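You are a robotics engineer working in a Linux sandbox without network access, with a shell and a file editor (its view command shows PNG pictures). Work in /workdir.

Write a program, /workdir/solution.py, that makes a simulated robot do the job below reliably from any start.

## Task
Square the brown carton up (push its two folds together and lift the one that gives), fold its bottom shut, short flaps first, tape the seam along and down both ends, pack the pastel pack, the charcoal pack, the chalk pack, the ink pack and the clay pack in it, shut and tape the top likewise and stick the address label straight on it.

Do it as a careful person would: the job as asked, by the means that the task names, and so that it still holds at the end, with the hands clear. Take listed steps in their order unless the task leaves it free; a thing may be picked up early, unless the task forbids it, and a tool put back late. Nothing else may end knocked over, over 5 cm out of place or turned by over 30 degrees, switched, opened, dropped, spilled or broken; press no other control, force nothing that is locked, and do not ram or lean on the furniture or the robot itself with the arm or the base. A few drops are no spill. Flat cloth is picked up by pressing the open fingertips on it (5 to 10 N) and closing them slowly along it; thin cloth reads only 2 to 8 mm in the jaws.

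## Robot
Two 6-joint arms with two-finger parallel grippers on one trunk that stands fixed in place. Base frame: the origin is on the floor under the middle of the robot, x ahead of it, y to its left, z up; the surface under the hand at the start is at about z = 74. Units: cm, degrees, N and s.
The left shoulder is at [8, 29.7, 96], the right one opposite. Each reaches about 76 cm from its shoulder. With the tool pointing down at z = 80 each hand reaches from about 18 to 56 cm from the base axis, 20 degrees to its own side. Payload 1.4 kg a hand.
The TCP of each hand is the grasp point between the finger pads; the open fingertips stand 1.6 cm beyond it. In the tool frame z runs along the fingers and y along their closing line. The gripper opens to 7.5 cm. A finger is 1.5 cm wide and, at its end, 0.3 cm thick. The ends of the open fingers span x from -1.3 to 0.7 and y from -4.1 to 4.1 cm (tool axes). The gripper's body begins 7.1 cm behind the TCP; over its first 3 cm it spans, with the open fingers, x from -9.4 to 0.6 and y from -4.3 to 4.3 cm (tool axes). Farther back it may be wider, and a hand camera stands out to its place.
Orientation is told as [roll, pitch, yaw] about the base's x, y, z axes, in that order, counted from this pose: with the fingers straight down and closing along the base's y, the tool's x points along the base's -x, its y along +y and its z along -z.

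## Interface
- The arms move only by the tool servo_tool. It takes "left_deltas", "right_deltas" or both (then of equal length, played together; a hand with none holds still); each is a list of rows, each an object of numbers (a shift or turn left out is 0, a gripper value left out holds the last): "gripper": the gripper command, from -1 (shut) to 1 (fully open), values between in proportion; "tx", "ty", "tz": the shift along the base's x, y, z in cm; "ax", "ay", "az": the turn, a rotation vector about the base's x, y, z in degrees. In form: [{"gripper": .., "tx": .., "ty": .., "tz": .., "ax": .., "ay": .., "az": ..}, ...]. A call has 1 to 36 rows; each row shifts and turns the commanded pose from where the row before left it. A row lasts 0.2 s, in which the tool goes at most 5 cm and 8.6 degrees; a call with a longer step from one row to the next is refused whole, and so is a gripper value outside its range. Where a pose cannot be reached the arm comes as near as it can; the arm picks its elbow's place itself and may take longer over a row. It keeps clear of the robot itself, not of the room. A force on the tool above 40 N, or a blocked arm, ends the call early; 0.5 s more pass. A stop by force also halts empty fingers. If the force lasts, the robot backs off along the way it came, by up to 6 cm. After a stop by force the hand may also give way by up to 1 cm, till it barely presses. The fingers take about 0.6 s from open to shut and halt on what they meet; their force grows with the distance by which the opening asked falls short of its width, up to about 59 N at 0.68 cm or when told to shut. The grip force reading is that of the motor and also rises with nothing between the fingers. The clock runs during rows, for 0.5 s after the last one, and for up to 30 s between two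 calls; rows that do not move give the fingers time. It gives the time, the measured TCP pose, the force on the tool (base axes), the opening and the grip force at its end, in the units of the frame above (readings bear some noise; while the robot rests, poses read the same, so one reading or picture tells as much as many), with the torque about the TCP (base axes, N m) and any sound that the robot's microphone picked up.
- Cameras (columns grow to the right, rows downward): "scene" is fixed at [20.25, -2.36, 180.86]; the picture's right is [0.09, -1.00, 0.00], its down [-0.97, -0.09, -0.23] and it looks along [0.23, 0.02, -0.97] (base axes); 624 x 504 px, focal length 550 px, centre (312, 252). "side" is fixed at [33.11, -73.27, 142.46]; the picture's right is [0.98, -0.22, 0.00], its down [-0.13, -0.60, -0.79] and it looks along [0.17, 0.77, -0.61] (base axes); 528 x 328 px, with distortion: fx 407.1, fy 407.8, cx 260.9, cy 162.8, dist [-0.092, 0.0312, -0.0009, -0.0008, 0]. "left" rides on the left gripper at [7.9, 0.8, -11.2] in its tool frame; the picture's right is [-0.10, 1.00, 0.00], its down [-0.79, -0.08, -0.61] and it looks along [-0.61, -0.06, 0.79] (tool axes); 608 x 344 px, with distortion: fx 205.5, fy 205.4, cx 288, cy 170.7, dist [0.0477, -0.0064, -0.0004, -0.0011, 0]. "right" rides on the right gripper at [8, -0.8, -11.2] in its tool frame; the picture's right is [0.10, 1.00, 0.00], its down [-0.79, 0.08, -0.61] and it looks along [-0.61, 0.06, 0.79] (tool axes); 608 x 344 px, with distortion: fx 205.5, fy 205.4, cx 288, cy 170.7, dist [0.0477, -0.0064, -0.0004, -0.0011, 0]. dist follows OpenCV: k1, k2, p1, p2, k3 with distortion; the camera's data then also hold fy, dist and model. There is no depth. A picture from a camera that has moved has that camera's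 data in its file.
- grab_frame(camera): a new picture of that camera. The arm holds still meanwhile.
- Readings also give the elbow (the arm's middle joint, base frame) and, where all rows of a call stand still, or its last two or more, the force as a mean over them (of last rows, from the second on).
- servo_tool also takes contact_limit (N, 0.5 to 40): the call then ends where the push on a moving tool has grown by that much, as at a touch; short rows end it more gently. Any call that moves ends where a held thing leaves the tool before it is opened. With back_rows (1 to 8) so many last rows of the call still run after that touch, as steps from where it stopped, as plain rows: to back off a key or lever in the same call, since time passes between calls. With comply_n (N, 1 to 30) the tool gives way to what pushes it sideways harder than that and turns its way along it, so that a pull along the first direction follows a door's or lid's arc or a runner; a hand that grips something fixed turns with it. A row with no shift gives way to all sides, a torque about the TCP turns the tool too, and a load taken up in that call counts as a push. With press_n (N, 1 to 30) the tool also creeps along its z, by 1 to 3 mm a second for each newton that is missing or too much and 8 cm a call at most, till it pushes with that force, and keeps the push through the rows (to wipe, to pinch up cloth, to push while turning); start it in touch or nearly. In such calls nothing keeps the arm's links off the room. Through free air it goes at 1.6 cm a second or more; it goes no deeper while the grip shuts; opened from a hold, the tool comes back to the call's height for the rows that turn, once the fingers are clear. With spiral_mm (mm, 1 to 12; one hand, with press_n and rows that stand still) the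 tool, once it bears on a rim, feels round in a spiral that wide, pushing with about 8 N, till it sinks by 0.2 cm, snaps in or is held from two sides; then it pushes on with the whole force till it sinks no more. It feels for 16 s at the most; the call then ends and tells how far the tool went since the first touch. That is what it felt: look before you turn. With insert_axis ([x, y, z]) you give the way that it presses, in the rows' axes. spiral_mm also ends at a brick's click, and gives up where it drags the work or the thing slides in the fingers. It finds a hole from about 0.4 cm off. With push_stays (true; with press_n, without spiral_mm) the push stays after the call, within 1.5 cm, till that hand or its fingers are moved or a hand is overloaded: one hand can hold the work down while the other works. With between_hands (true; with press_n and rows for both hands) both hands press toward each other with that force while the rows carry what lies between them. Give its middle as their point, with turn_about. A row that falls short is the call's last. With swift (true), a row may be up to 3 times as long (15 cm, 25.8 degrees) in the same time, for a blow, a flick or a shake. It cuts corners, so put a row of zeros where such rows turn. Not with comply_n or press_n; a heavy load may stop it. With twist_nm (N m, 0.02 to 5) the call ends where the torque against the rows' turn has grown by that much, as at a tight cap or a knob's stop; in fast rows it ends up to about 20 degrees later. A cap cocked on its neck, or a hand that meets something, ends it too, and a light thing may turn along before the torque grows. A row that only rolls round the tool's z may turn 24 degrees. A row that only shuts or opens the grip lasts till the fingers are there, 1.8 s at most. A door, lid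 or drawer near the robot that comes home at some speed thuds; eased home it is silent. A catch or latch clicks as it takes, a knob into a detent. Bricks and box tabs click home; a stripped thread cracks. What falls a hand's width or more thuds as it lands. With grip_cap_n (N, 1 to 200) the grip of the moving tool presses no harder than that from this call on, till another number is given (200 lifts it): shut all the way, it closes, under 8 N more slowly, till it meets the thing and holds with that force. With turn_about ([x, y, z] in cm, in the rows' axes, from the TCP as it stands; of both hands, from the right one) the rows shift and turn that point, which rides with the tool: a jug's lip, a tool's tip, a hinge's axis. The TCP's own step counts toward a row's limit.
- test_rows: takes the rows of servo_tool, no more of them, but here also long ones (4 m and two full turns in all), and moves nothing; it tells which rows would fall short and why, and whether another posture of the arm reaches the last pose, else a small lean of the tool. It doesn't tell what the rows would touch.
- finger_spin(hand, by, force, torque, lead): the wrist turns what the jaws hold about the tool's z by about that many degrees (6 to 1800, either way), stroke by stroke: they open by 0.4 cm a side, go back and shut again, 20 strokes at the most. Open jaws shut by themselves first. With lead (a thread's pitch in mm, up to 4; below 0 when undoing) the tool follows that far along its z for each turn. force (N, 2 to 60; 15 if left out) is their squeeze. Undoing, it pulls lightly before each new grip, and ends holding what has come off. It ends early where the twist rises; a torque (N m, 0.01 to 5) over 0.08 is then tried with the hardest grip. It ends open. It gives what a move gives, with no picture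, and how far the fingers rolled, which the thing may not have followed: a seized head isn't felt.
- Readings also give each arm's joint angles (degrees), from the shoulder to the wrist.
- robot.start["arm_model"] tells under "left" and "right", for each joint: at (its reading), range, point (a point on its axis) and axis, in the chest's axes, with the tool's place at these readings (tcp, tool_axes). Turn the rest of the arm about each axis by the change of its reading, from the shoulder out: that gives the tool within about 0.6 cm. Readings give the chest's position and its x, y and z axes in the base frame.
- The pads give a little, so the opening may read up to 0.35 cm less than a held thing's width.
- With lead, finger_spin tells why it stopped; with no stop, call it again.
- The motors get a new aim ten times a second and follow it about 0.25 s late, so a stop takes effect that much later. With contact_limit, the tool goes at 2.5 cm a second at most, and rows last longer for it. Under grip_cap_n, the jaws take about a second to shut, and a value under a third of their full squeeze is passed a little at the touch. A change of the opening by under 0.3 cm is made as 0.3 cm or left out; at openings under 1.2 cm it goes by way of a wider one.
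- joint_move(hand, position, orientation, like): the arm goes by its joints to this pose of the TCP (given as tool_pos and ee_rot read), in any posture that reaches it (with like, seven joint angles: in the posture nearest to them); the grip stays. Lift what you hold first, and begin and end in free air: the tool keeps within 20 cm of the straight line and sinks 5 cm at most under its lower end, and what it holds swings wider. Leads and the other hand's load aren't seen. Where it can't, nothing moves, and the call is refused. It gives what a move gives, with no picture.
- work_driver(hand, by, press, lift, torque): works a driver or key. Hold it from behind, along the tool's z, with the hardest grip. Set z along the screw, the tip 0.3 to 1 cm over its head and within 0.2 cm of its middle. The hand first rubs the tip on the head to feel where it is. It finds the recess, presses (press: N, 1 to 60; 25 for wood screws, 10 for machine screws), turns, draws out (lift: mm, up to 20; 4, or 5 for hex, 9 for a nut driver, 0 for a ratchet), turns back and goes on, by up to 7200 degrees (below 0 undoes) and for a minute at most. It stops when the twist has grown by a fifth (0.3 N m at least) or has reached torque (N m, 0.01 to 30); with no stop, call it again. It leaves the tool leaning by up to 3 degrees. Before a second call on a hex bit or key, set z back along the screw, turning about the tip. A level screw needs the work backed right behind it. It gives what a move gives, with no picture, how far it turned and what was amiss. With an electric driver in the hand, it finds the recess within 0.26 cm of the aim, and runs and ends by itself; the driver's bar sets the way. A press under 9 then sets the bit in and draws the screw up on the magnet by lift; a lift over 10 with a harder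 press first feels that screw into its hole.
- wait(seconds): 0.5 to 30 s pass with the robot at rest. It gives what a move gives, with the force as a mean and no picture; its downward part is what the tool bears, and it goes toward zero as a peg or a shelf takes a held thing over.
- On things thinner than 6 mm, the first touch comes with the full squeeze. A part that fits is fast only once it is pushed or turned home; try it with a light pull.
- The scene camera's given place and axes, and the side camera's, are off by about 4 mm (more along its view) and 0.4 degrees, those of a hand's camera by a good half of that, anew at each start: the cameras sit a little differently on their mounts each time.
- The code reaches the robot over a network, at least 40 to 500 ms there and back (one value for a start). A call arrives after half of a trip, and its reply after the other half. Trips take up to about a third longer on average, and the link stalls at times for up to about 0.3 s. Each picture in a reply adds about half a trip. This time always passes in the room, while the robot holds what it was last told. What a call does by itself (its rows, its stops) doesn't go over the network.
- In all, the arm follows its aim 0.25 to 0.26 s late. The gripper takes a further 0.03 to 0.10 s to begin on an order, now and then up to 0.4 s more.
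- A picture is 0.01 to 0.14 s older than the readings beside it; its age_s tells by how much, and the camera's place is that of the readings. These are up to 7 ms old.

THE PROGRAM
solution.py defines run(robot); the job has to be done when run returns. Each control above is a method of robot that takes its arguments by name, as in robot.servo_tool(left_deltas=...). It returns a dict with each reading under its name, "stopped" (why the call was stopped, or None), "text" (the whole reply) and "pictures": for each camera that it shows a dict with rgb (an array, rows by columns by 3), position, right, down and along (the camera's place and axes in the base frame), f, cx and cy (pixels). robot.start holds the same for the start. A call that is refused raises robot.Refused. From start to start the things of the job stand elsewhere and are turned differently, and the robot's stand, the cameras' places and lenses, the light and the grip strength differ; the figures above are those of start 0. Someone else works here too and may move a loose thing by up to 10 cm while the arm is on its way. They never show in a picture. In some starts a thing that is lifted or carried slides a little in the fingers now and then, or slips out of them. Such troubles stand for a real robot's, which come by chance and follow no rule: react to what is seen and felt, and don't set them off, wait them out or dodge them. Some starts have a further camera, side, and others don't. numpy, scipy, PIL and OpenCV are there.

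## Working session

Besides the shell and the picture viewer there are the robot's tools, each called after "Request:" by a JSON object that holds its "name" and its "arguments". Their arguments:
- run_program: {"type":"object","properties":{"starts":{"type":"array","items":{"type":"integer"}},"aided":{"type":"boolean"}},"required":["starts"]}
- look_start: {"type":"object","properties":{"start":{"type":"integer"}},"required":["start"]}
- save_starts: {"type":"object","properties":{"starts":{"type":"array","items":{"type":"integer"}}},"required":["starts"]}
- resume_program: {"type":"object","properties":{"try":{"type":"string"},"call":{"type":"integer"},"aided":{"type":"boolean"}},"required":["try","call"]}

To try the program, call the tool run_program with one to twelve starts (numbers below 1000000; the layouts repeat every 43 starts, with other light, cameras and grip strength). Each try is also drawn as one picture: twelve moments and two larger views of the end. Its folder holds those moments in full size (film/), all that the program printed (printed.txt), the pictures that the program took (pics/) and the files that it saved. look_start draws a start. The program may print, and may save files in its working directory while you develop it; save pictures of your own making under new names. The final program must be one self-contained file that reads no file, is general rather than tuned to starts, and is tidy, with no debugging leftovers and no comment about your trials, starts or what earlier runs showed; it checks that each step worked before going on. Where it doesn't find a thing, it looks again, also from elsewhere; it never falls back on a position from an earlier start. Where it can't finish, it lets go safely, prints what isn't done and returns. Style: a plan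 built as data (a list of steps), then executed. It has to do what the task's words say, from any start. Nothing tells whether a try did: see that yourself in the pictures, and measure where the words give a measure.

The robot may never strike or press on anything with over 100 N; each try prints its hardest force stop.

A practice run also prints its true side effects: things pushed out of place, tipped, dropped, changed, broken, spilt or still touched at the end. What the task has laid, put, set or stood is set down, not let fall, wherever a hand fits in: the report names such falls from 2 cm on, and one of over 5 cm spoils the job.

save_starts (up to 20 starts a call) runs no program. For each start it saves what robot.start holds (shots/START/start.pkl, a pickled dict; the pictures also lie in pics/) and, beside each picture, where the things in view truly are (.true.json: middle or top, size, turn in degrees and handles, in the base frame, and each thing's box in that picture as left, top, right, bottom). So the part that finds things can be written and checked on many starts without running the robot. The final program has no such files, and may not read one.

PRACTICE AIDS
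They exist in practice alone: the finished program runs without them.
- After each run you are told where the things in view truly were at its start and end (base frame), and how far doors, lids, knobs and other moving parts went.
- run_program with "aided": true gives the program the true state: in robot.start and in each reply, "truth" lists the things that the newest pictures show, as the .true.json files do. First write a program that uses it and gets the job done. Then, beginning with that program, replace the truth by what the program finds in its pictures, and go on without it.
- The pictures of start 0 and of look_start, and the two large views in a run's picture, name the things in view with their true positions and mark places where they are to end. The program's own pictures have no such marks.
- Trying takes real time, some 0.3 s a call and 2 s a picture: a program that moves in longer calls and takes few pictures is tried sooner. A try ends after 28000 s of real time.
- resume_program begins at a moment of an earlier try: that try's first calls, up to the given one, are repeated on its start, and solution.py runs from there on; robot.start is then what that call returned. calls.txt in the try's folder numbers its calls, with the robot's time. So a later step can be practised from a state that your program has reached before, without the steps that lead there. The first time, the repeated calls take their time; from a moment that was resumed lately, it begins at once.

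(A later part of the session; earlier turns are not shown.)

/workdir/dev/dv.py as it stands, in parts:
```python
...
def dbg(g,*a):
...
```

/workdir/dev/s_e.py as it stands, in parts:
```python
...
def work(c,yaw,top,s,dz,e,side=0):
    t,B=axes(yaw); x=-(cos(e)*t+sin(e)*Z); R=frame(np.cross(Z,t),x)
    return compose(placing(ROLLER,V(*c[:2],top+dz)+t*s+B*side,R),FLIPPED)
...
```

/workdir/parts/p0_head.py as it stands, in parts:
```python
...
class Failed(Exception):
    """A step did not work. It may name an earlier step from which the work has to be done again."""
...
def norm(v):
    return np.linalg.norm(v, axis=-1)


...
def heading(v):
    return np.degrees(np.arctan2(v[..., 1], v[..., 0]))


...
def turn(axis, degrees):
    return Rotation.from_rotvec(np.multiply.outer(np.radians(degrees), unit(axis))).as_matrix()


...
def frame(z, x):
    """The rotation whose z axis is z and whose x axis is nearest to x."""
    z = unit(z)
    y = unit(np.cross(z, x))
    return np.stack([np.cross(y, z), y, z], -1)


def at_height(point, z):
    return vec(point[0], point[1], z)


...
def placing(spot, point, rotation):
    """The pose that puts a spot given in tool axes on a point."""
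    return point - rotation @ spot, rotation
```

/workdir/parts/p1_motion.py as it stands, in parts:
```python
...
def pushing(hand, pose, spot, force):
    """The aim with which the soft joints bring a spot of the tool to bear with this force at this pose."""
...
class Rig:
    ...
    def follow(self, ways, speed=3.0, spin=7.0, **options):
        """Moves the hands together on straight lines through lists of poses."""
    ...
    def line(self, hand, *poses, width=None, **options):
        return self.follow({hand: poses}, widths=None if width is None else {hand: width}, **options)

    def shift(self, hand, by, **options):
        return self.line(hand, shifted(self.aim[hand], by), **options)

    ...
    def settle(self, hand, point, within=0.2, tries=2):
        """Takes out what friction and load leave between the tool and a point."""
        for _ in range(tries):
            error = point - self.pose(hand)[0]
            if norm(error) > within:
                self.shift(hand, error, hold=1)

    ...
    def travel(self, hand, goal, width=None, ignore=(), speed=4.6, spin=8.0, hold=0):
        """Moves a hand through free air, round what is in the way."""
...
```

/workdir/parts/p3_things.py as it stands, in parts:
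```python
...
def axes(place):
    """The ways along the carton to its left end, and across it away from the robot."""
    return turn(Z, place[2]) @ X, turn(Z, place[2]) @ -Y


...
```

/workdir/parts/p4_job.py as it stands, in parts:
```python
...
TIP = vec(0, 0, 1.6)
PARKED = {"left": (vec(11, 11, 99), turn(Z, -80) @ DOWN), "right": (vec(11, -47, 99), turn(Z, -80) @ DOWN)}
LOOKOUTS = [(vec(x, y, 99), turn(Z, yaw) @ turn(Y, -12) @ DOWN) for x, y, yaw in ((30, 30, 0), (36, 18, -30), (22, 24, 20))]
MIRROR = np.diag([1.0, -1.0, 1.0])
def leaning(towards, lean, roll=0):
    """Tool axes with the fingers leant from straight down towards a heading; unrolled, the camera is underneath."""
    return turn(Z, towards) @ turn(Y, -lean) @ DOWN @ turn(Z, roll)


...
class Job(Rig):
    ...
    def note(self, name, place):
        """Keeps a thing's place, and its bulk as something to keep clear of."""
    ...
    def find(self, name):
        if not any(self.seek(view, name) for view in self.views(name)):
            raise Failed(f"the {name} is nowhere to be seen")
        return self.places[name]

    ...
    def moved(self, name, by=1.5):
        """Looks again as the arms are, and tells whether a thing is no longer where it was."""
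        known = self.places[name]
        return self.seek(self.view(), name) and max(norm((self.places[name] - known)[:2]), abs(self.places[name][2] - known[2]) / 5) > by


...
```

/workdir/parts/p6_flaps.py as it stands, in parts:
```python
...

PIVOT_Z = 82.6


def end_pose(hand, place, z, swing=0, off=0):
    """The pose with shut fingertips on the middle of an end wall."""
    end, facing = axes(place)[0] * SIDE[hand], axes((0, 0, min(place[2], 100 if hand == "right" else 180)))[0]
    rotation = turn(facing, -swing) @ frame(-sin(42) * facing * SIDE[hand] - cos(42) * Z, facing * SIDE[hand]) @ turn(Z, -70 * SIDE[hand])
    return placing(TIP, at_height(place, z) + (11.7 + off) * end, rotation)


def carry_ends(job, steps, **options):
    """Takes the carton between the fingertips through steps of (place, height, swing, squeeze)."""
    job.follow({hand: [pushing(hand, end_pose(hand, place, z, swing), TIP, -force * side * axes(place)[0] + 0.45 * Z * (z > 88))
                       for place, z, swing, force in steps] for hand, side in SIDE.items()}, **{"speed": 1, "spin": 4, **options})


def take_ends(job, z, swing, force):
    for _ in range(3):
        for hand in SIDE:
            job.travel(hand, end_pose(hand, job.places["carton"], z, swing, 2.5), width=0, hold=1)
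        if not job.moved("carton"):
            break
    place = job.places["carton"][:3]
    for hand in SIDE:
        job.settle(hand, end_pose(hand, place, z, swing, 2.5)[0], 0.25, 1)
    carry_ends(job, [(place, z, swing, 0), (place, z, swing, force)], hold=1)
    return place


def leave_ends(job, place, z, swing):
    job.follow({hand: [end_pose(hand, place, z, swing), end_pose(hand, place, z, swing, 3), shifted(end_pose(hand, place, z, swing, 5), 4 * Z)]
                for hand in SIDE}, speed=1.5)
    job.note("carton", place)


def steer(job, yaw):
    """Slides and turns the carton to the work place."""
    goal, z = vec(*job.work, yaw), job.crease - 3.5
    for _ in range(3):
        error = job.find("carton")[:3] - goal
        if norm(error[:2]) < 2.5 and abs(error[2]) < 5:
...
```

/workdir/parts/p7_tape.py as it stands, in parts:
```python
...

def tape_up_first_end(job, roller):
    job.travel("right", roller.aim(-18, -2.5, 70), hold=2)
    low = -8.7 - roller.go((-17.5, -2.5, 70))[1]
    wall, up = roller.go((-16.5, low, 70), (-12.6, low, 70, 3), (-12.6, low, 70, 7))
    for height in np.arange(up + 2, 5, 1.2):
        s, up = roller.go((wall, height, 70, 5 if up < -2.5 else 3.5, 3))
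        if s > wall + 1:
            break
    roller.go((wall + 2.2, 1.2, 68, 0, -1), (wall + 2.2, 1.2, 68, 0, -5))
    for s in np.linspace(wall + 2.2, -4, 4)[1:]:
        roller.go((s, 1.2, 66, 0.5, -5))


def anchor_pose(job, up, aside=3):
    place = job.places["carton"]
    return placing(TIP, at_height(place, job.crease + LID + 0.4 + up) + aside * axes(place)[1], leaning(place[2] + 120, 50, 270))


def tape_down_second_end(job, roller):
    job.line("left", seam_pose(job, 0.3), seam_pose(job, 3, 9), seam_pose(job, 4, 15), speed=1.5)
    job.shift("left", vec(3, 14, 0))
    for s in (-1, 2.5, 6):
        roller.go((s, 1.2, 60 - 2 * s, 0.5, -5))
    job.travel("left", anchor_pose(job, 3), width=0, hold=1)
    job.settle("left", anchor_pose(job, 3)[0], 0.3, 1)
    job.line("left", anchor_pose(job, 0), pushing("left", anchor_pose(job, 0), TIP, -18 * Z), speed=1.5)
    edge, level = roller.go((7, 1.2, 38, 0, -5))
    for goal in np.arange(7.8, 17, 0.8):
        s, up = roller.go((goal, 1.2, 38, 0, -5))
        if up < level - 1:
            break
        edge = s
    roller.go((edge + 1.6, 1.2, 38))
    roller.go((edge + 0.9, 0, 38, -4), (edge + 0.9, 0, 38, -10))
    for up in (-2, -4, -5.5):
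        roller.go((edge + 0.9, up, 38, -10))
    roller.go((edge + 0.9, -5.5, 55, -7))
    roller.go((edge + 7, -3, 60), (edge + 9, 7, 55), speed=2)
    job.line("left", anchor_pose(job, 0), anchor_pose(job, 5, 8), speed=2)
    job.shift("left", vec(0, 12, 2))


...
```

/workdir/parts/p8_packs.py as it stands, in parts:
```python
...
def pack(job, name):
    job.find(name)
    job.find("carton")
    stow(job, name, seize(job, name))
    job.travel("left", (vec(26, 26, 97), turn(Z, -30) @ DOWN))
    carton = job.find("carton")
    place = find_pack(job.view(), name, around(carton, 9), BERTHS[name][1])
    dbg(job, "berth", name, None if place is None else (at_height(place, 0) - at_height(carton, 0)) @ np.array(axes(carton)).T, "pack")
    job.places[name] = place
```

```bash
cd /workdir; python3 - <<'E'
s=open('parts/p6_flaps.py').read()
i=s.index('PIVOT_Z = 82.6')
s=s[:i]+'''PIVOT_Z = 82.6


class Ends:
    """Holds the carton with shut fingertips on the middles of its end walls."""

    def __init__(self, job, lean, roll, force):
        self.job, self.lean, self.roll, self.force = job, lean, roll, force

    def pose(self, hand, place, z, swing, off=0):
        side = SIDE[hand]
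        facing = axes((0, 0, min(place[2], 115 + 15 * side)))[0]
        rotation = turn(facing, -swing) @ leaning(heading(-side * facing), self.lean, -self.roll * side)
        return placing(TIP, at_height(place, z) + (11.7 + off) * side * axes(place)[0], rotation)

    def carry(self, places, z, swing, share=1, speed=1, spin=4, hold=1):
        self.job.follow({hand: [pushing(hand, self.pose(hand, place, z, swing), TIP, 0.45 * Z * (z > 88) - share * self.force * side * axes(place)[0])
                                for place in places] for hand, side in SIDE.items()}, speed, spin, hold=hold)

    def take(self, z, swing):
        for _ in range(3):
            for hand in SIDE:
                self.job.travel(hand, self.pose(hand, self.job.places["carton"], z, swing, 2.5), width=0, hold=1)
            if not self.job.moved("carton"):
                break
        place = self.job.places["carton"][:3]
        for hand in SIDE:
            self.job.settle(hand, self.pose(hand, place, z, swing, 2.5)[0], 0.25, 1)
        for share in (0, 1):
            self.carry([place], z, swing, share, hold=share)
        return place

    def leave(self, place, z, swing):
        self.job.follow({hand: [self.pose(hand, place, z + up, swing, off) for up, off in ((0, 0), (0, 3), (4, 4))] for hand in SIDE}, speed=1.5)
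        self.job.note("carton", place)


def steer(job, yaw):
    """Slides and turns the carton to the work place."""
    goal, z, ends = vec(*job.work, yaw), job.crease - 3.5, Ends(job, 50, 10, 5)
    for _ in range(3):
        error = job.find("carton")[:3] - goal
        if norm(error[:2]) < 2.5 and abs(error[2]) < 5:
            return
        ends.carry(np.linspace(ends.take(z, 10), goal, 6)[1:], z, 10, speed=1.2, hold=2)
        ends.leave(goal, z, 10)
    raise Failed("the carton would not turn")


def turn_over(job):
    """Lifts the carton by its ends, below its middle, so that its shut end swings down."""
    x, ends = max(min(job.work[0], 40), job.front + 9), Ends(job, 42, 70, 7)
    goal = vec(x - 1, max(job.work[1], 1.5 * (x - 40)), 90)
    job.find("carton")
    ends.carry(np.linspace(ends.take(PIVOT_Z, 20), goal, 4)[1:], PIVOT_Z, 20, hold=0)
    for swing, hold in ((20, 1), (-20, 3), (0, 1)):
        ends.carry([goal], 90, swing, spin=5, hold=hold)
    dbg(job, "hung", "truth")
    ends.carry([goal], PIVOT_Z - 0.3, 0, speed=0.8)
    job.crease, job.flaps = UPRIGHT, (0, 0)
    ends.leave(goal, PIVOT_Z, 0)
    job.find("carton")
'''
open('parts/p6_flaps.py','w').write(s)
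s=open('parts/p7_tape.py').read()
s=s.replace('''    job.line("left", anchor_pose(job, 0), anchor_pose(job, 5, 8), speed=2)
    job.shift("left", vec(0, 12, 2))
''','''    job.line("left", anchor_pose(job, 0), anchor_pose(job, 3, 5), speed=2)
    job.travel("left", ASIDE)
''')
open('parts/p7_tape.py','w').write(s)
s=open('parts/p8_packs.py').read()
s=s.replace('job.travel("left", (vec(26, 26, 97), turn(Z, -30) @ DOWN))','job.travel("left", ASIDE)')
open('parts/p8_packs.py','w').write(s)
s=open('parts/p4_job.py').read()
s=s.replace('LOOKOUTS =','ASIDE = (vec(30, 28, 97), turn(Z, -40) @ DOWN)\nLOOKOUTS =')
open('parts/p4_job.py','w').write(s)
E
cd dev; python3 -c "
from dv import *
a=frame(-sin(42)*Y-cos(42)*Z,Y); print(abs(a-leaning(-90,42)).max())"
(python3 mock2.py $(seq 0 2 38) > /tmp/m0.txt 2>&1 &  python3 mock2.py $(seq 1 2 39) > /tmp/m1.txt 2>&1; wait); sort -n /tmp/m0.txt /tmp/m1.txt | sed -e 's/ |[0-9]* fold_longs:arm 1.1//g; s/tape_up_first_end/up/g; s/tape_down_second_end/down/g; s/ up:arm 3.0//g; s/ down:arm 2.8//g' | cut -c1-420
```

```text
2.220446049250313e-16
0 f28 W[40  0] |6 leave:mount -0.4 leave:wall -0.1 |8 |9 take>:mount -0.1 |18 leave:mount -1.6 |19 hold_seam>:mount -0.2 |21 take>:mount -0.3 t844
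1 f22 W[40  0] |2 reach_folds:gun roll -0.7 buckle:gun roll -0.5 |6 leave:mount -0.4 |8 |9 take>:mount -0.1 |18 leave:mount -1.6 |19 hold_seam>:mount -0.5 |21 take>:mount -0.3 t837
2 f17 W[40  0] |6 leave:mount -0.4 leave:wall -0.2 leave:board -0.1 |8 |9 take>:mount -0.1 |18 leave:mount -1.6 leave:board -0.1 |19 |21 take>:mount -0.3 t825
3 f18 W[40  0] |6 leave:mount -0.4 leave:wall -0.3 |8 |9 take>:mount -0.1 |18 leave:mount -1.6 |19 hold_seam>:mount -0.4 |21 take>:mount -0.3 |22 take_label:gun roll -0.2 take_label:mr 0.4 t834
4 f22 W[40  0] |2 reach_folds:gun roll -0.6 |6 leave:mount -0.4 |8 |9 take>:mount -0.1 |18 leave:mount -1.6 |19 hold_seam>:mount -0.3 |21 take>:mount -0.3 t831
5 f18 W[40  0] |6 leave:mount -0.4 |8 |9 take>:mount -0.1 |18 leave:mount -1.6 |19 hold_seam>:mount -0.2 |21 take>:mount -0.3 t835
6 f23 W[40  0] |6 leave:mount -0.4 |8 |9 take>:mount -0.1 |18 leave:mount -1.6 |19 hold_seam>:mount -0.6 |21 take>:mount -0.3 t825
7 f23 W[40  0] |2 reach_folds:gun roll -0.7 buckle:gun roll -0.7 |6 leave:mount -0.4 |8 |9 take>:mount -0.1 |18 leave:mount -1.6 |19 hold_seam>:mount -0.3 |21 take>:mount -0.3 |22 take_label>:gun roll -0.3 take_label:gun roll -0.3 t845
8 f18 W[40  0] |6 leave:mount -0.4 leave:wall -0.6 leave:board -1.2 |7 take_gun>:board -0.2 |8 hold_seam>:wall -0.2 up>:board -0.6 up:board -0.2 |9 take>:mount -0.1 take>:board -0.0 |18 leave:mount -1.6 leave:board -1.2 |19 take_gun>:board -1.0 up>:board -0.6 up:board -0.2 |21 take>:mount -0.3 t831
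9 f22 W[40  0] |6 leave:mount -0.4 |8 |9 take>:mount -0.1 |17 fold_longs>:arm 2.8 fold_longs:arm 1.1 |18 leave:mount -1.6 |19 hold_seam>:mount -0.1 |21 take>:mount -0.3 |22 take_label:board -0.6 t859
10 f33 W[45  0] |2 reach_folds:gun roll -0.6 |4 FAIL the right arm cannot reach [ 41. -15. 102.] fold_longs:mr -3.0 |6 take>:mr -1.6 leave:mr -8.2 |7 take_gun>:mr -1.9 |8 up:arm 3.1 down:arm 1.6 down>:arm 3.0 |19 up:arm 3.1 down:arm 2.5 t814
11 f23 W[40  0] |2 reach_folds:gun roll -0.7 buckle:gun roll -0.2 |6 leave:mount -0.4 |8 |9 take>:mount -0.1 |18 leave:mount -1.6 |19 hold_seam>:mount -0.8 |21 take>:mount -0.3 t825
12 f34 W[46  0] |4 fold_short:mr -0.5 FAIL the right arm cannot reach [ 42. -15. 102.] |5 fold_longs>:mr -0.2 fold_longs:arm 1.1 fold_longs:mr -5.8 |6 take>:mr -3.4 leave:mr -8.2 |7 take_gun>:mr -4.1 |8 up:arm 3.1 down:arm 1.5 |9 FAIL the right arm cannot reach [58. -9. 89.] |18 leave:mr -8.2 |19 take_gun>:mr -4.1 up:arm 3.1 down:arm 2.1 t816
13 f23 W[40  0] |2 reach_folds:chalk -0.4 reach_folds:gun roll -1.0 buckle:gun roll -0.2 |6 leave:mount -0.4 |8 |9 take>:mount -0.1 |18 leave:mount -1.6 |19 hold_seam>:mount -0.2 |21 take>:mount -0.3 t838
14 f22 W[40  0] |2 reach_folds:gun roll -0.8 |6 leave:mount -0.4 |8 |9 take>:mount -0.1 |18 leave:mount -1.6 |19 hold_seam>:mount -0.2 |21 take>:mount -0.3 t853
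15 f23 W[40  0] |2 reach_folds:gun roll -0.3 |6 leave:mount -0.4 |8 |9 take>:mount -0.1 |18 leave:mount -1.6 |19 |21 take>:mount -0.3 t851
16 f33 W[45  0] |2 reach_folds:chalk -1.0 reach_folds:gun roll -1.0 buckle:chalk -1.0 buckle:gun roll -0.2 |4 FAIL the right arm cannot reach [ 41. -15. 102.] fold_longs:mr -3.0 |6 take>:mr -1.8 leave:mr -8.2 |7 take_gun>:mr -5.3 |8 up:arm 3.1 down:arm 1.6 down>:arm 3.0 |19 up:arm 3.1 down:arm 2.5 t800
17 f23 W[40  0] |6 leave:mount -0.4 |8 |9 take>:mount -0.1 |18 leave:mount -1.6 |19 |21 take>:mount -0.3 t850
18 f17 W[40  4] |2 buckle:ml -3.6 open_up:ml -3.6 |6 leave:mount -0.4 |8 up:arm 3.1 down:arm 0.8 down>:arm 1.7 put_gun>:arm 3.0 |9 take>:mount -0.1 |18 leave:mount -1.6 |19 up:arm 3.1 down:arm 1.5 down>:arm 2.3 |21 take>:mount -0.3 t833
19 f23 W[40  0] |2 reach_folds:gun roll -0.9 buckle:gun roll -0.2 |6 leave:mount -0.4 |8 |9 take>:mount -0.1 |18 leave:mount -1.6 |19 hold_seam>:mount -0.1 |21 take>:mount -0.3 t846
20 f32 W[45  0] |2 reach_folds:gun roll -1.9 buckle:gun roll -1.7 open_up:gun roll -0.1 |4 FAIL the right arm cannot reach [ 41. -15. 102.] fold_longs:mr -3.0 |6 take>:mr -1.6 leave:mr -8.2 |7 take_gun>:mr -2.8 |8 up:arm 3.1 down:arm 1.6 down>:arm 3.0 |19 up:arm 3.1 down:arm 2.5 t818
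21 f22 W[40  0] |6 leave:mount -0.4 |8 |9 take>:mount -0.1 |18 leave:mount -1.6 |19 |21 take>:mount -0.3 t873
22 f18 W[38 -1] |2 reach_folds:gun roll -0.6 |6 carry:mount -0.0 leave:mount -1.0 leave:wall -0.4 |8 |9 take>:mount -1.0 carry:mount -1.0 |18 carry:mount -0.3 leave:mount -3.6 |19 hold_seam>:mount -1.5 |21 take>:mount -2.0 carry:mount -1.6 t851
23 f24 W[40  0] |2 reach_folds:gun roll -0.3 |6 leave:mount -0.4 |8 |9 take>:mount -0.1 |18 leave:mount -1.6 |19 hold_seam>:mount -0.2 |21 take>:mount -0.3 |22 take_label>:gun roll -0.3 take_label>:gun nose -1.2 take_label:gun roll -0.2 take_label:gun nose -1.2 t834
24 f18 W[40  2] |6 leave:mount -0.4 |8 up:arm 3.1 down:arm 1.8 |9 take>:mount -0.1 |18 leave:mount -1.6 |19 hold_seam>:mount -0.5 up:arm 3.1 down:arm 2.9 |21 take>:mount -0.3 t821
25 f23 W[40  0] |6 leave:mount -0.4 |8 |9 take>:mount -0.1 |18 leave:mount -1.6 |19 |21 take>:mount -0.3 t825
26 f34 W[46  0] |2 reach_folds:gun roll -2.4 buckle:gun roll -1.5 |4 fold_short:mr -0.5 FAIL the right arm cannot reach [ 42. -15. 102.] |5 fold_longs>:mr -0.2 fold_longs:arm 1.1 fold_longs:mr -5.8 |6 take>:mr -3.4 leave:mr -8.2 |7 take_gun>:mr -4.1 |8 up:arm 3.1 down:arm 1.5 |9 FAIL the right arm cannot reach [58. -9. 89.] |18 leave:mr -8.2 |19 take_gun>:mr -4.8 up:arm 3.1 down:arm 2.1 |22 take_label>:gun nose -0.4 
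27 f18 W[38 -3] |2 reach_folds:gun roll -2.5 buckle:gun roll -1.6 open_up:gun roll -0.1 |4 hold_flap>:mr 0.8 |6 carry:mount -0.0 leave:mount -1.0 leave:wall -0.1 |8 down:arm 2.7 |9 take>:mount -1.0 carry:mount -1.0 |18 carry:mount -0.3 leave:mount -3.6 |19 hold_seam>:mount -1.5 down:arm 2.7 |21 take>:mount -2.0 carry:mount -1.6 |22 take_label>:gun nose -0.5 take_label:gun nose -0.4 t831
28 f33 W[46  0] |2 reach_folds:gun roll -0.5 |4 fold_short:mr -0.5 FAIL the right arm cannot reach [ 42. -15. 102.] |5 fold_longs>:mr -0.2 fold_longs:arm 1.1 fold_longs:mr -5.8 |6 take>:mr -3.4 leave:mr -8.2 |7 take_gun>:mr -4.0 |8 up:arm 3.1 down:arm 1.5 |9 FAIL the right arm cannot reach [58. -9. 89.] |18 leave:mr -8.2 |19 take_gun>:mr -5.6 up:arm 3.1 down:arm 2.1 t818
29 f22 W[40  0] |2 reach_folds:gun roll -0.3 |6 leave:mount -0.4 |8 |9 take>:mount -0.1 |18 leave:mount -1.6 |19 hold_seam>:mount -0.7 |21 take>:mount -0.3 t826
30 f23 W[40  0] |2 reach_folds:chalk -0.5 reach_folds:gun roll -0.5 buckle:chalk -0.3 |6 leave:mount -0.4 |8 |9 take>:mount -0.1 |18 leave:mount -1.6 |19 hold_seam>:mount -0.1 |21 take>:mount -0.3 t844
31 f28 W[41  0] |8 down:arm 2.5 |18 leave:mount -0.6 |19 down:arm 2.9 |22 take_label>:gun roll -0.2 t842
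32 f23 W[40  0] |2 reach_folds:gun roll -0.2 |6 leave:mount -0.4 |8 |9 take>:mount -0.1 |18 leave:mount -1.6 |19 |21 take>:mount -0.3 t830
33 f23 W[40  0] |2 reach_folds:gun roll -0.3 |6 leave:mount -0.4 |8 |9 take>:mount -0.1 |18 leave:mount -1.6 |19 |21 take>:mount -0.3 t846
34 f18 W[40  4] |2 reach_folds:gun roll -2.1 buckle:gun roll -1.4 |6 leave:mount -0.4 leave:board -0.8 |8 up>:board -0.5 up:board -0.1 up:arm 3.1 down:arm 0.8 down>:arm 1.7 |9 take>:mount -0.1 |18 leave:mount -1.6 leave:board -0.8 |19 take_gun>:board -0.8 hold_seam>:mount -0.2 up>:board -0.5 up:board -0.1 up:arm 3.1 down:arm 1.5 down>:arm 2.6 |21 take>:mount -0.3 |22 take_label>:gun roll -0.0 t821
35 f18 W[38 -1] |2 reach_folds:pastel -0.1 reach_folds:gun roll -0.5 |6 carry:mount -0.0 leave:mount -1.0 leave:wall -0.3 |8 hold_seam>:wall -0.0 |9 take>:mount -1.0 carry:mount -1.0 |18 carry:mount -0.3 leave:mount -3.6 |19 hold_seam>:mount -1.3 |21 take>:mount -2.0 carry:mount -1.6 t842
36 f18 W[37 -2] |2 reach_folds:gun roll -0.7 |6 carry:mount -0.8 leave:mount -1.0 leave:wall -1.1 |8 hold_seam>:wall -0.6 down:arm 2.7 |9 take>:mount -1.0 carry:mount -1.0 |18 carry:mount -1.3 leave:mount -4.3 |19 hold_seam>:mount -1.8 down:arm 2.7 |21 take>:mount -2.0 carry:mount -2.0 t841
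37 f16 W[40  0] |2 reach_folds:mount -0.3 reach_folds:gun roll -0.0 buckle:mount -0.1 |6 leave:mount -0.4 |7 take_gun:mount -0.5 |8 |9 take>:mount -0.1 |18 leave:mount -1.6 |19 |20 put_gun:mount -0.5 |21 take>:mount -0.3 t844
38 f23 W[40  0] |2 reach_folds:gun roll -0.4 |6 leave:mount -0.4 leave:wall -0.4 |8 |9 take>:mount -0.1 |18 leave:mount -1.6 |19 hold_seam>:mount -0.2 |21 take>:mount -0.3 t841
39 f23 W[40  0] |2 reach_folds:gun roll -0.1 |6 leave:mount -0.4 |8 |9 take>:mount -0.1 |18 leave:mount -1.6 |19 hold_seam>:mount -0.1 |21 take>:mount -0.3 t854
```

```bash
cd /workdir; ls; wc -l parts/*; cat parts/p0_head.py parts/p1_motion.py
```

```text
dev
mont.py
parts
pics
runs
shots
solution.py
st.py
start0
v
   88 parts/p0_head.py
  241 parts/p1_motion.py
  148 parts/p2_sight.py
  187 parts/p3_things.py
  167 parts/p4_job.py
  180 parts/p5_square.py
  216 parts/p6_flaps.py
  198 parts/p7_tape.py
  158 parts/p8_packs.py
   97 parts/p9_plan.py
 1680 total
"""Squares up, tapes, packs, shuts and labels the brown carton.

Lengths are in cm, angles in degrees and forces in N, in the robot's base frame.
A pose is a pair (point, rotation matrix).
"""
import cv2
import numpy as np
from scipy.optimize import least_squares, minimize
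from scipy.spatial.transform import Rotation

X, Y, Z = np.eye(3)
DOWN = np.diag([-1.0, 1.0, -1.0])
SIDE = {"left": 1, "right": -1}
TABLE = 74.0


class Failed(Exception):
    """A step did not work. It may name an earlier step from which the work has to be done again."""

    def __init__(self, words, redo=None):
        super().__init__(words)
        self.redo = redo


def vec(*values):
    return np.array(values, float)


def norm(v):
    return np.linalg.norm(v, axis=-1)


def unit(v):
    return v / norm(v)[..., None]


def sin(degrees):
    return np.sin(np.radians(degrees))


def cos(degrees):
    return np.cos(np.radians(degrees))


def heading(v):
    return np.degrees(np.arctan2(v[..., 1], v[..., 0]))


def wrap(degrees, period=360):
    return (degrees + period / 2) % period - period / 2


def turn(axis, degrees):
    return Rotation.from_rotvec(np.multiply.outer(np.radians(degrees), unit(axis))).as_matrix()


def turn_between(a, b):
    return Rotation.from_matrix(b @ a.T).as_rotvec(degrees=True)


def frame(z, x):
    """The rotation whose z axis is z and whose x axis is nearest to x."""
    z = unit(z)
    y = unit(np.cross(z, x))
    return np.stack([np.cross(y, z), y, z], -1)


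def at_height(point, z):
    return vec(point[0], point[1], z)


def shifted(pose, by):
    return pose[0] + by, pose[1]


def backed(pose, by):
    """The pose drawn back along its fingers."""
    return pose[0] - by * pose[1][:, 2], pose[1]


def compose(outer, inner):
    return outer[0] + outer[1] @ inner[0], outer[1] @ inner[1]


def placing(spot, point, rotation):
    """The pose that puts a spot given in tool axes on a point."""
    return point - rotation @ spot, rotation


# ---------------------------------------------------------------- the arms

UPPER_ARM, FOREARM, WRIST, HAND, HAND_OFFSET, ELBOW_KINK = 26.4, 25.22, 7.4, 16.63, 4.4, 13.76
JOINT_LOW, JOINT_HIGH = vec(-148, -88, 22, -88, 2, -118), vec(173, 118, 175, 88, 178, 118)
JOINT_STIFFNESS = vec(80, 80, 80, 10, 10, 10) * 100
OPEN, NO_LOAD = 7.5, np.zeros((0, 4))


def arm_base(hand):
    return vec(6, 30 * SIDE[hand], 96)


def forward(hand, q):
    """Tool point, tool axes and the chain shoulder, elbow, wrist, hand for joint angles (..., 6)."""
    s = SIDE[hand]
    q1, q2, q3, q4, q5, q6 = (q[..., i, None] for i in range(6))
    out = cos(q1) * X - s * sin(q1) * Y
    side = np.cross(Z, out)
    shoulder = arm_base(hand) + 2 * out
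    elbow = shoulder + UPPER_ARM * (sin(q2) * out + cos(q2) * Z)
    wrist = elbow + FOREARM * (sin(q2 + q3 - ELBOW_KINK) * out + cos(q2 + q3 - ELBOW_KINK) * Z)
    link = sin(q2 + q3 + q4) * out + cos(q2 + q3 + q4) * Z
    root = wrist + WRIST * link
    z = sin(q5) * link - s * cos(q5) * side
    across = sin(q5) * side + s * cos(q5) * link
    y = cos(q6) * across - s * sin(q6) * np.cross(z, across)
    x = np.cross(y, z)
    return root + HAND * z + HAND_OFFSET * x, np.stack([x, y, z], -1), (shoulder, elbow, wrist, root)


def inverse(hand, point, rotation):
    """Joint angles for poses, and their margin in degrees; an arm near full stretch has little margin, too."""
    s = SIDE[hand]
    x, y, z = (rotation[..., i] for i in range(3))
    d = point - HAND * z - HAND_OFFSET * x - arm_base(hand)
    out = unit(d * (1, 1, 0))
    side = np.cross(Z, out)
    swing = np.degrees(np.arcsin(np.clip((z * side).sum(-1), -1, 1)))
    pitch = np.degrees(np.arctan2(-z[..., 2], (z * out).sum(-1)))
    link = cos(pitch)[..., None] * out - sin(pitch)[..., None] * Z
    u, v = (d * out).sum(-1) - 2 - WRIST * cos(pitch), d[..., 2] + WRIST * sin(pitch)
    span = np.hypot(u, v)
    bend = np.degrees(np.arccos(np.clip((span ** 2 - UPPER_ARM ** 2 - FOREARM ** 2) / (2 * UPPER_ARM * FOREARM), -1, 1)))
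    q2 = np.degrees(np.arctan2(u, v) - np.arctan2(FOREARM * sin(bend), UPPER_ARM + FOREARM * cos(bend)))
    q3 = bend + ELBOW_KINK
    across = cos(swing)[..., None] * side - sin(swing)[..., None] * link
    roll = np.degrees(np.arctan2((np.cross(across, y) * z).sum(-1), (across * y).sum(-1)))
    q = np.stack([-s * heading(d), q2, q3, pitch - q2 - q3 + 90, 90 + s * swing, -s * roll], -1)
    slack = UPPER_ARM + FOREARM - span
    return q, np.minimum(np.minimum(q - JOINT_LOW, JOINT_HIGH - q).min(-1), 2.5 * (slack - 0.4))


def pushing(hand, pose, spot, force):
    """The aim with which the soft joints bring a spot of the tool to bear with this force at this pose."""
    q = inverse(hand, *pose)[0]
    point, rotation, _ = forward(hand, q + np.vstack([np.zeros(6), 0.01 * np.eye(6)]))
    spots = point + rotation @ spot
    torque = (spots[1:] - spots[0]) @ force / np.radians(0.01)
    return forward(hand, np.clip(q + np.degrees(torque / JOINT_STIFFNESS), JOINT_LOW + 1, JOINT_HIGH - 1))[:2]


def bearing(hand, spot, point, rotation, force):
    """The aim with which a spot of the tool bears on a point with this force."""
    return pushing(hand, placing(spot, point, rotation), spot, force)


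def hand_balls(width):
    """Balls (x, y, z, radius) in tool axes that fill the gripper and its camera."""
    finger = [(-0.3, 0.2, 1.0, 0.6), (-0.6, 0.3, -0.8, 1.0), (-2.2, 0.3, -1.0, 0.7), (-0.8, 0.7, -3.2, 1.3),
              (-3.8, 0.5, -3.4, 1.2), (-1.0, 0.9, -5.8, 1.5), (-4.0, 0.8, -5.8, 1.5), (-6.6, 0.6, -6.0, 1.3)]
    balls = [(x, s * (y + width / 2), z, r) for x, y, z, r in finger for s in (-1, 1)]
    balls += [(x, y, -8.8, 1.8) for x in (-1.2, -4.4, -7.6) for y in (-3, 0, 3)]
    balls += [(-4.4, 0, -12.5, 3.3), (1.5, 0, -12, 1.0), (4.5, 0, -12, 1.0), (8.5, 0, -12.2, 2.0)]
    return np.array(balls)


def arm_balls(hand, q, balls):
    """Centres (..., n, 3) and radii (n) of the balls of a whole arm."""
    point, rotation, (shoulder, elbow, wrist, root) = forward(hand, q)
    motor = root + 5.2 * np.cross(unit(root - wrist), unit(np.cross(Z, wrist - arm_base(hand))))
    links = [elbow + f * (wrist - elbow) for f in (0, 0.25, 0.5, 0.75, 1)] + [root, motor, (shoulder + elbow) / 2]
    tool = point[..., None, :] + balls[:, :3] @ np.swapaxes(rotation, -1, -2)
    return np.concatenate([np.stack(links, -2), tool], -2), np.r_[5, 4, 3.6, 3.6, 4, 4, 3.4, 4.5, balls[:, 3]]


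def block(centre, half, rotation=np.eye(3)):
    return vec(*centre), rotation, vec(*half)


def block_distance(solid, points):
    centre, rotation, half = solid
    d = np.abs((points - centre) @ rotation) - half
    return norm(np.maximum(d, 0)) + np.minimum(d.max(-1), 0)


def between(a, b, count):
    spin = turn_between(a[1], b[1])
    return [(a[0] + f * (b[0] - a[0]), Rotation.from_rotvec(f * spin, degrees=True).as_matrix() @ a[1])
            for f in np.arange(1, count + 1) / count]


class Rig:
    """Moves the arms, and knows what they must keep clear of."""

    def __init__(self, robot):
        self.robot, self.reading = robot, robot.start
        self.aim = {hand: self.pose(hand) for hand in SIDE}
        self.load = dict.fromkeys(SIDE, NO_LOAD)
        self.solids = {"table": block((80, 0, TABLE - 5), (70, 120, 5)), "mount": block((-5, 0, 86), (20, 45, 3)),
                       "mast": block((-4, 0, 130), (3, 3, 45))}
        self.random = np.random.default_rng(0)

    def pose(self, hand):
        rotation = Rotation.from_euler("xyz", self.reading[hand + "_ee_rot"], degrees=True).as_matrix()
        return vec(*self.reading[hand + "_tool_pos"]), rotation @ DOWN

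    def spot(self, hand, spot):
        point, rotation = self.pose(hand)
        return point + rotation @ spot

    def width(self, hand):
        return self.reading[hand + "_width"]

    def force(self, hand):
        return vec(*self.reading[hand + "_force"])

    def call(self, control, **arguments):
        reply = getattr(self.robot, control)(**arguments)
        if "left_tool_pos" in reply:
            self.reading = reply
        return reply

    def wait(self, seconds):
        self.call("wait", seconds=seconds)

    def play(self, paths, widths=None, hold=0, may_stop=False, **options):
        """Runs the hands through lists of poses, a row each. Where they may stop, it tells why they did."""
        count = max(len(path) for path in paths.values()) + hold
        paths = {hand: path + path[-1:] * (count - len(path)) for hand, path in paths.items()}
        for first in range(0, count, 36):
            deltas = {}
            for hand, path in paths.items():
                rows = deltas[hand + "_deltas"] = []
                for pose in path[first:first + 36]:
                    step = np.r_[pose[0] - self.aim[hand][0], turn_between(self.aim[hand][1], pose[1])]
                    rows.append(dict(zip(("tx", "ty", "tz", "ax", "ay", "az"), step.round(4).tolist())))
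                    self.aim[hand] = pose
                if first == 0 and hand in (widths or {}):
                    rows[0]["gripper"] = float(np.clip(2 * widths[hand] / OPEN - 1, -1, 1))
            reply = self.call("servo_tool", **deltas, **options)
            stop = reply["stopped"] or ("out of reach" if "out of reach" in reply["text"] else None)
            if stop:
                self.aim.update({hand: self.pose(hand) for hand in paths})
                if may_stop:
                    return stop
                raise Failed(f"the move was stopped: {stop}")
        return None

    def follow(self, ways, speed=3.0, spin=7.0, **options):
        """Moves the hands together on straight lines through lists of poses."""
        paths = {hand: [self.aim[hand]] for hand in ways}
        for goals in zip(*ways.values()):
            count = 1
            for hand, goal in zip(ways, goals):
                last = paths[hand][-1]
                joints = np.abs(inverse(hand, *goal)[0] - inverse(hand, *last)[0]).max()
                count = max(count, norm(goal[0] - last[0]) / speed, norm(turn_between(last[1], goal[1])) / spin, joints / 9)
            for hand, goal in zip(ways, goals):
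                paths[hand] += between(paths[hand][-1], goal, int(np.ceil(count - 1e-6)))
        return self.play({hand: path[1:] for hand, path in paths.items()}, **options)

    def line(self, hand, *poses, width=None, **options):
        return self.follow({hand: poses}, widths=None if width is None else {hand: width}, **options)

    def shift(self, hand, by, **options):
        return self.line(hand, shifted(self.aim[hand], by), **options)

    def grip(self, hand, width, **options):
        if self.line(hand, self.aim[hand], width=width, hold=3, may_stop=True, **options):
            self.wait(0.5)

    def settle(self, hand, point, within=0.2, tries=2):
        """Takes out what friction and load leave between the tool and a point."""
        for _ in range(tries):
            error = point - self.pose(hand)[0]
            if norm(error) > within:
                self.shift(hand, error, hold=1)

    def clearance(self, hand, q, width=None, ignore=(), other=True):
        """The least gap between an arm, with its load, and the solids and the other arm."""
        balls = np.vstack([hand_balls(self.width(hand) if width is None else width), self.load[hand]])
        centres, radii = arm_balls(hand, q, balls)
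        gaps = [(block_distance(solid, centres) - radii).min(-1) for name, solid in self.solids.items()
                if not name.startswith(ignore)]
        if other:
            far = "right" if hand == "left" else "left"
            balls = np.vstack([hand_balls(self.width(far)), self.load[far]])
            others, sizes = arm_balls(far, inverse(far, *self.pose(far))[0], balls)
            squares = (centres ** 2).sum(-1)[..., None] + (others ** 2).sum(-1) - 2 * centres @ others.T
            gaps.append((np.sqrt(np.maximum(squares, 0)) - radii[:, None] - sizes).min((-1, -2)) - 1)
        return np.min(gaps, 0)

    def route(self, hand, goal, width, ignore):
        """Joint angles through which an arm gets to a pose with room to spare."""
        (start, _), (end, margin) = inverse(hand, *self.aim[hand]), inverse(hand, *goal)
        if margin < 0:
            raise Failed(f"the {hand} arm cannot reach {goal[0].round()}")
        ends = self.clearance(hand, np.array([start, end]), width, ignore)
        f = np.linspace(0, 1, 25)
        wanted = np.minimum(3, np.minimum(ends[0] - 0.3 + 8 * f, ends[1] - 0.3 + 8 * (1 - f)))
        mix = np.array([np.interp(f, (0, 1 / 3, 2 / 3, 1), row) for row in np.eye(4)]).T
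        best, cost, spread = start + np.linspace(0, 1, 4)[:, None] * (end - start), np.inf, 0
        for spread in (0, 15, 25, 25, 15, 30, 10, 20, 10, 30, 10, 5):
            ways = best + np.zeros((60 if spread else 1, 1, 1))
            ways[:, 1:3] += spread * self.random.normal(size=(len(ways), 1, 6)) * (0.7, 1, 1, 1, 1, 0.5)
            ways[:, 1:3] += spread * self.random.normal(size=(len(ways), 2, 6)) * 0.4
            ways[:, 1:3] = np.clip(ways[:, 1:3], JOINT_LOW + (5, 60, 32, 2, 8, 0), JOINT_HIGH - (5, 5, 4, 2, 8, 0))
            lack = np.maximum(wanted - self.clearance(hand, mix @ ways, width, ignore), 0).max(-1)
            costs = 400 * lack + np.abs(np.diff(ways, axis=1)).max(-1).sum(-1)
            if costs.min() < cost:
                best, cost, short = ways[costs.argmin()], costs.min(), lack[costs.argmin()]
            if short < 0.2:
                break
        if short > 2:
            raise Failed(f"the {hand} arm finds no free way to {goal[0].round()}")
        return best

    def travel(self, hand, goal, width=None, ignore=(), speed=4.6, spin=8.0, hold=0):
        """Moves a hand through free air, round what is in the way."""
        way = self.route(hand, goal, None if width is None else max(width, self.width(hand)), ignore)
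        f = np.linspace(0, 3, 241)
        q = np.array([np.interp(f, range(4), joint) for joint in way.T]).T
        points, rotations, _ = forward(hand, q)
        spins = Rotation.from_matrix(rotations[1:] @ np.swapaxes(rotations[:-1], 1, 2)).magnitude()
        rows = np.max([norm(np.diff(points, axis=0)) / speed, np.degrees(spins) / spin, np.abs(np.diff(q, axis=0)).max(1) / 10], 0)
        rows = np.r_[0, np.cumsum(rows * np.interp(f[1:], (0, 0.3, 2.6, 3), (1.6, 1, 1, 1.8)) + 1e-6)]
        marks = np.interp(np.linspace(0, rows[-1], int(rows[-1]) + 2)[1:], rows, f)
        points, rotations, _ = forward(hand, np.array([np.interp(marks, range(4), joint) for joint in way.T]).T)
        self.play({hand: list(zip(points, rotations))}, None if width is None else {hand: width}, hold)
```

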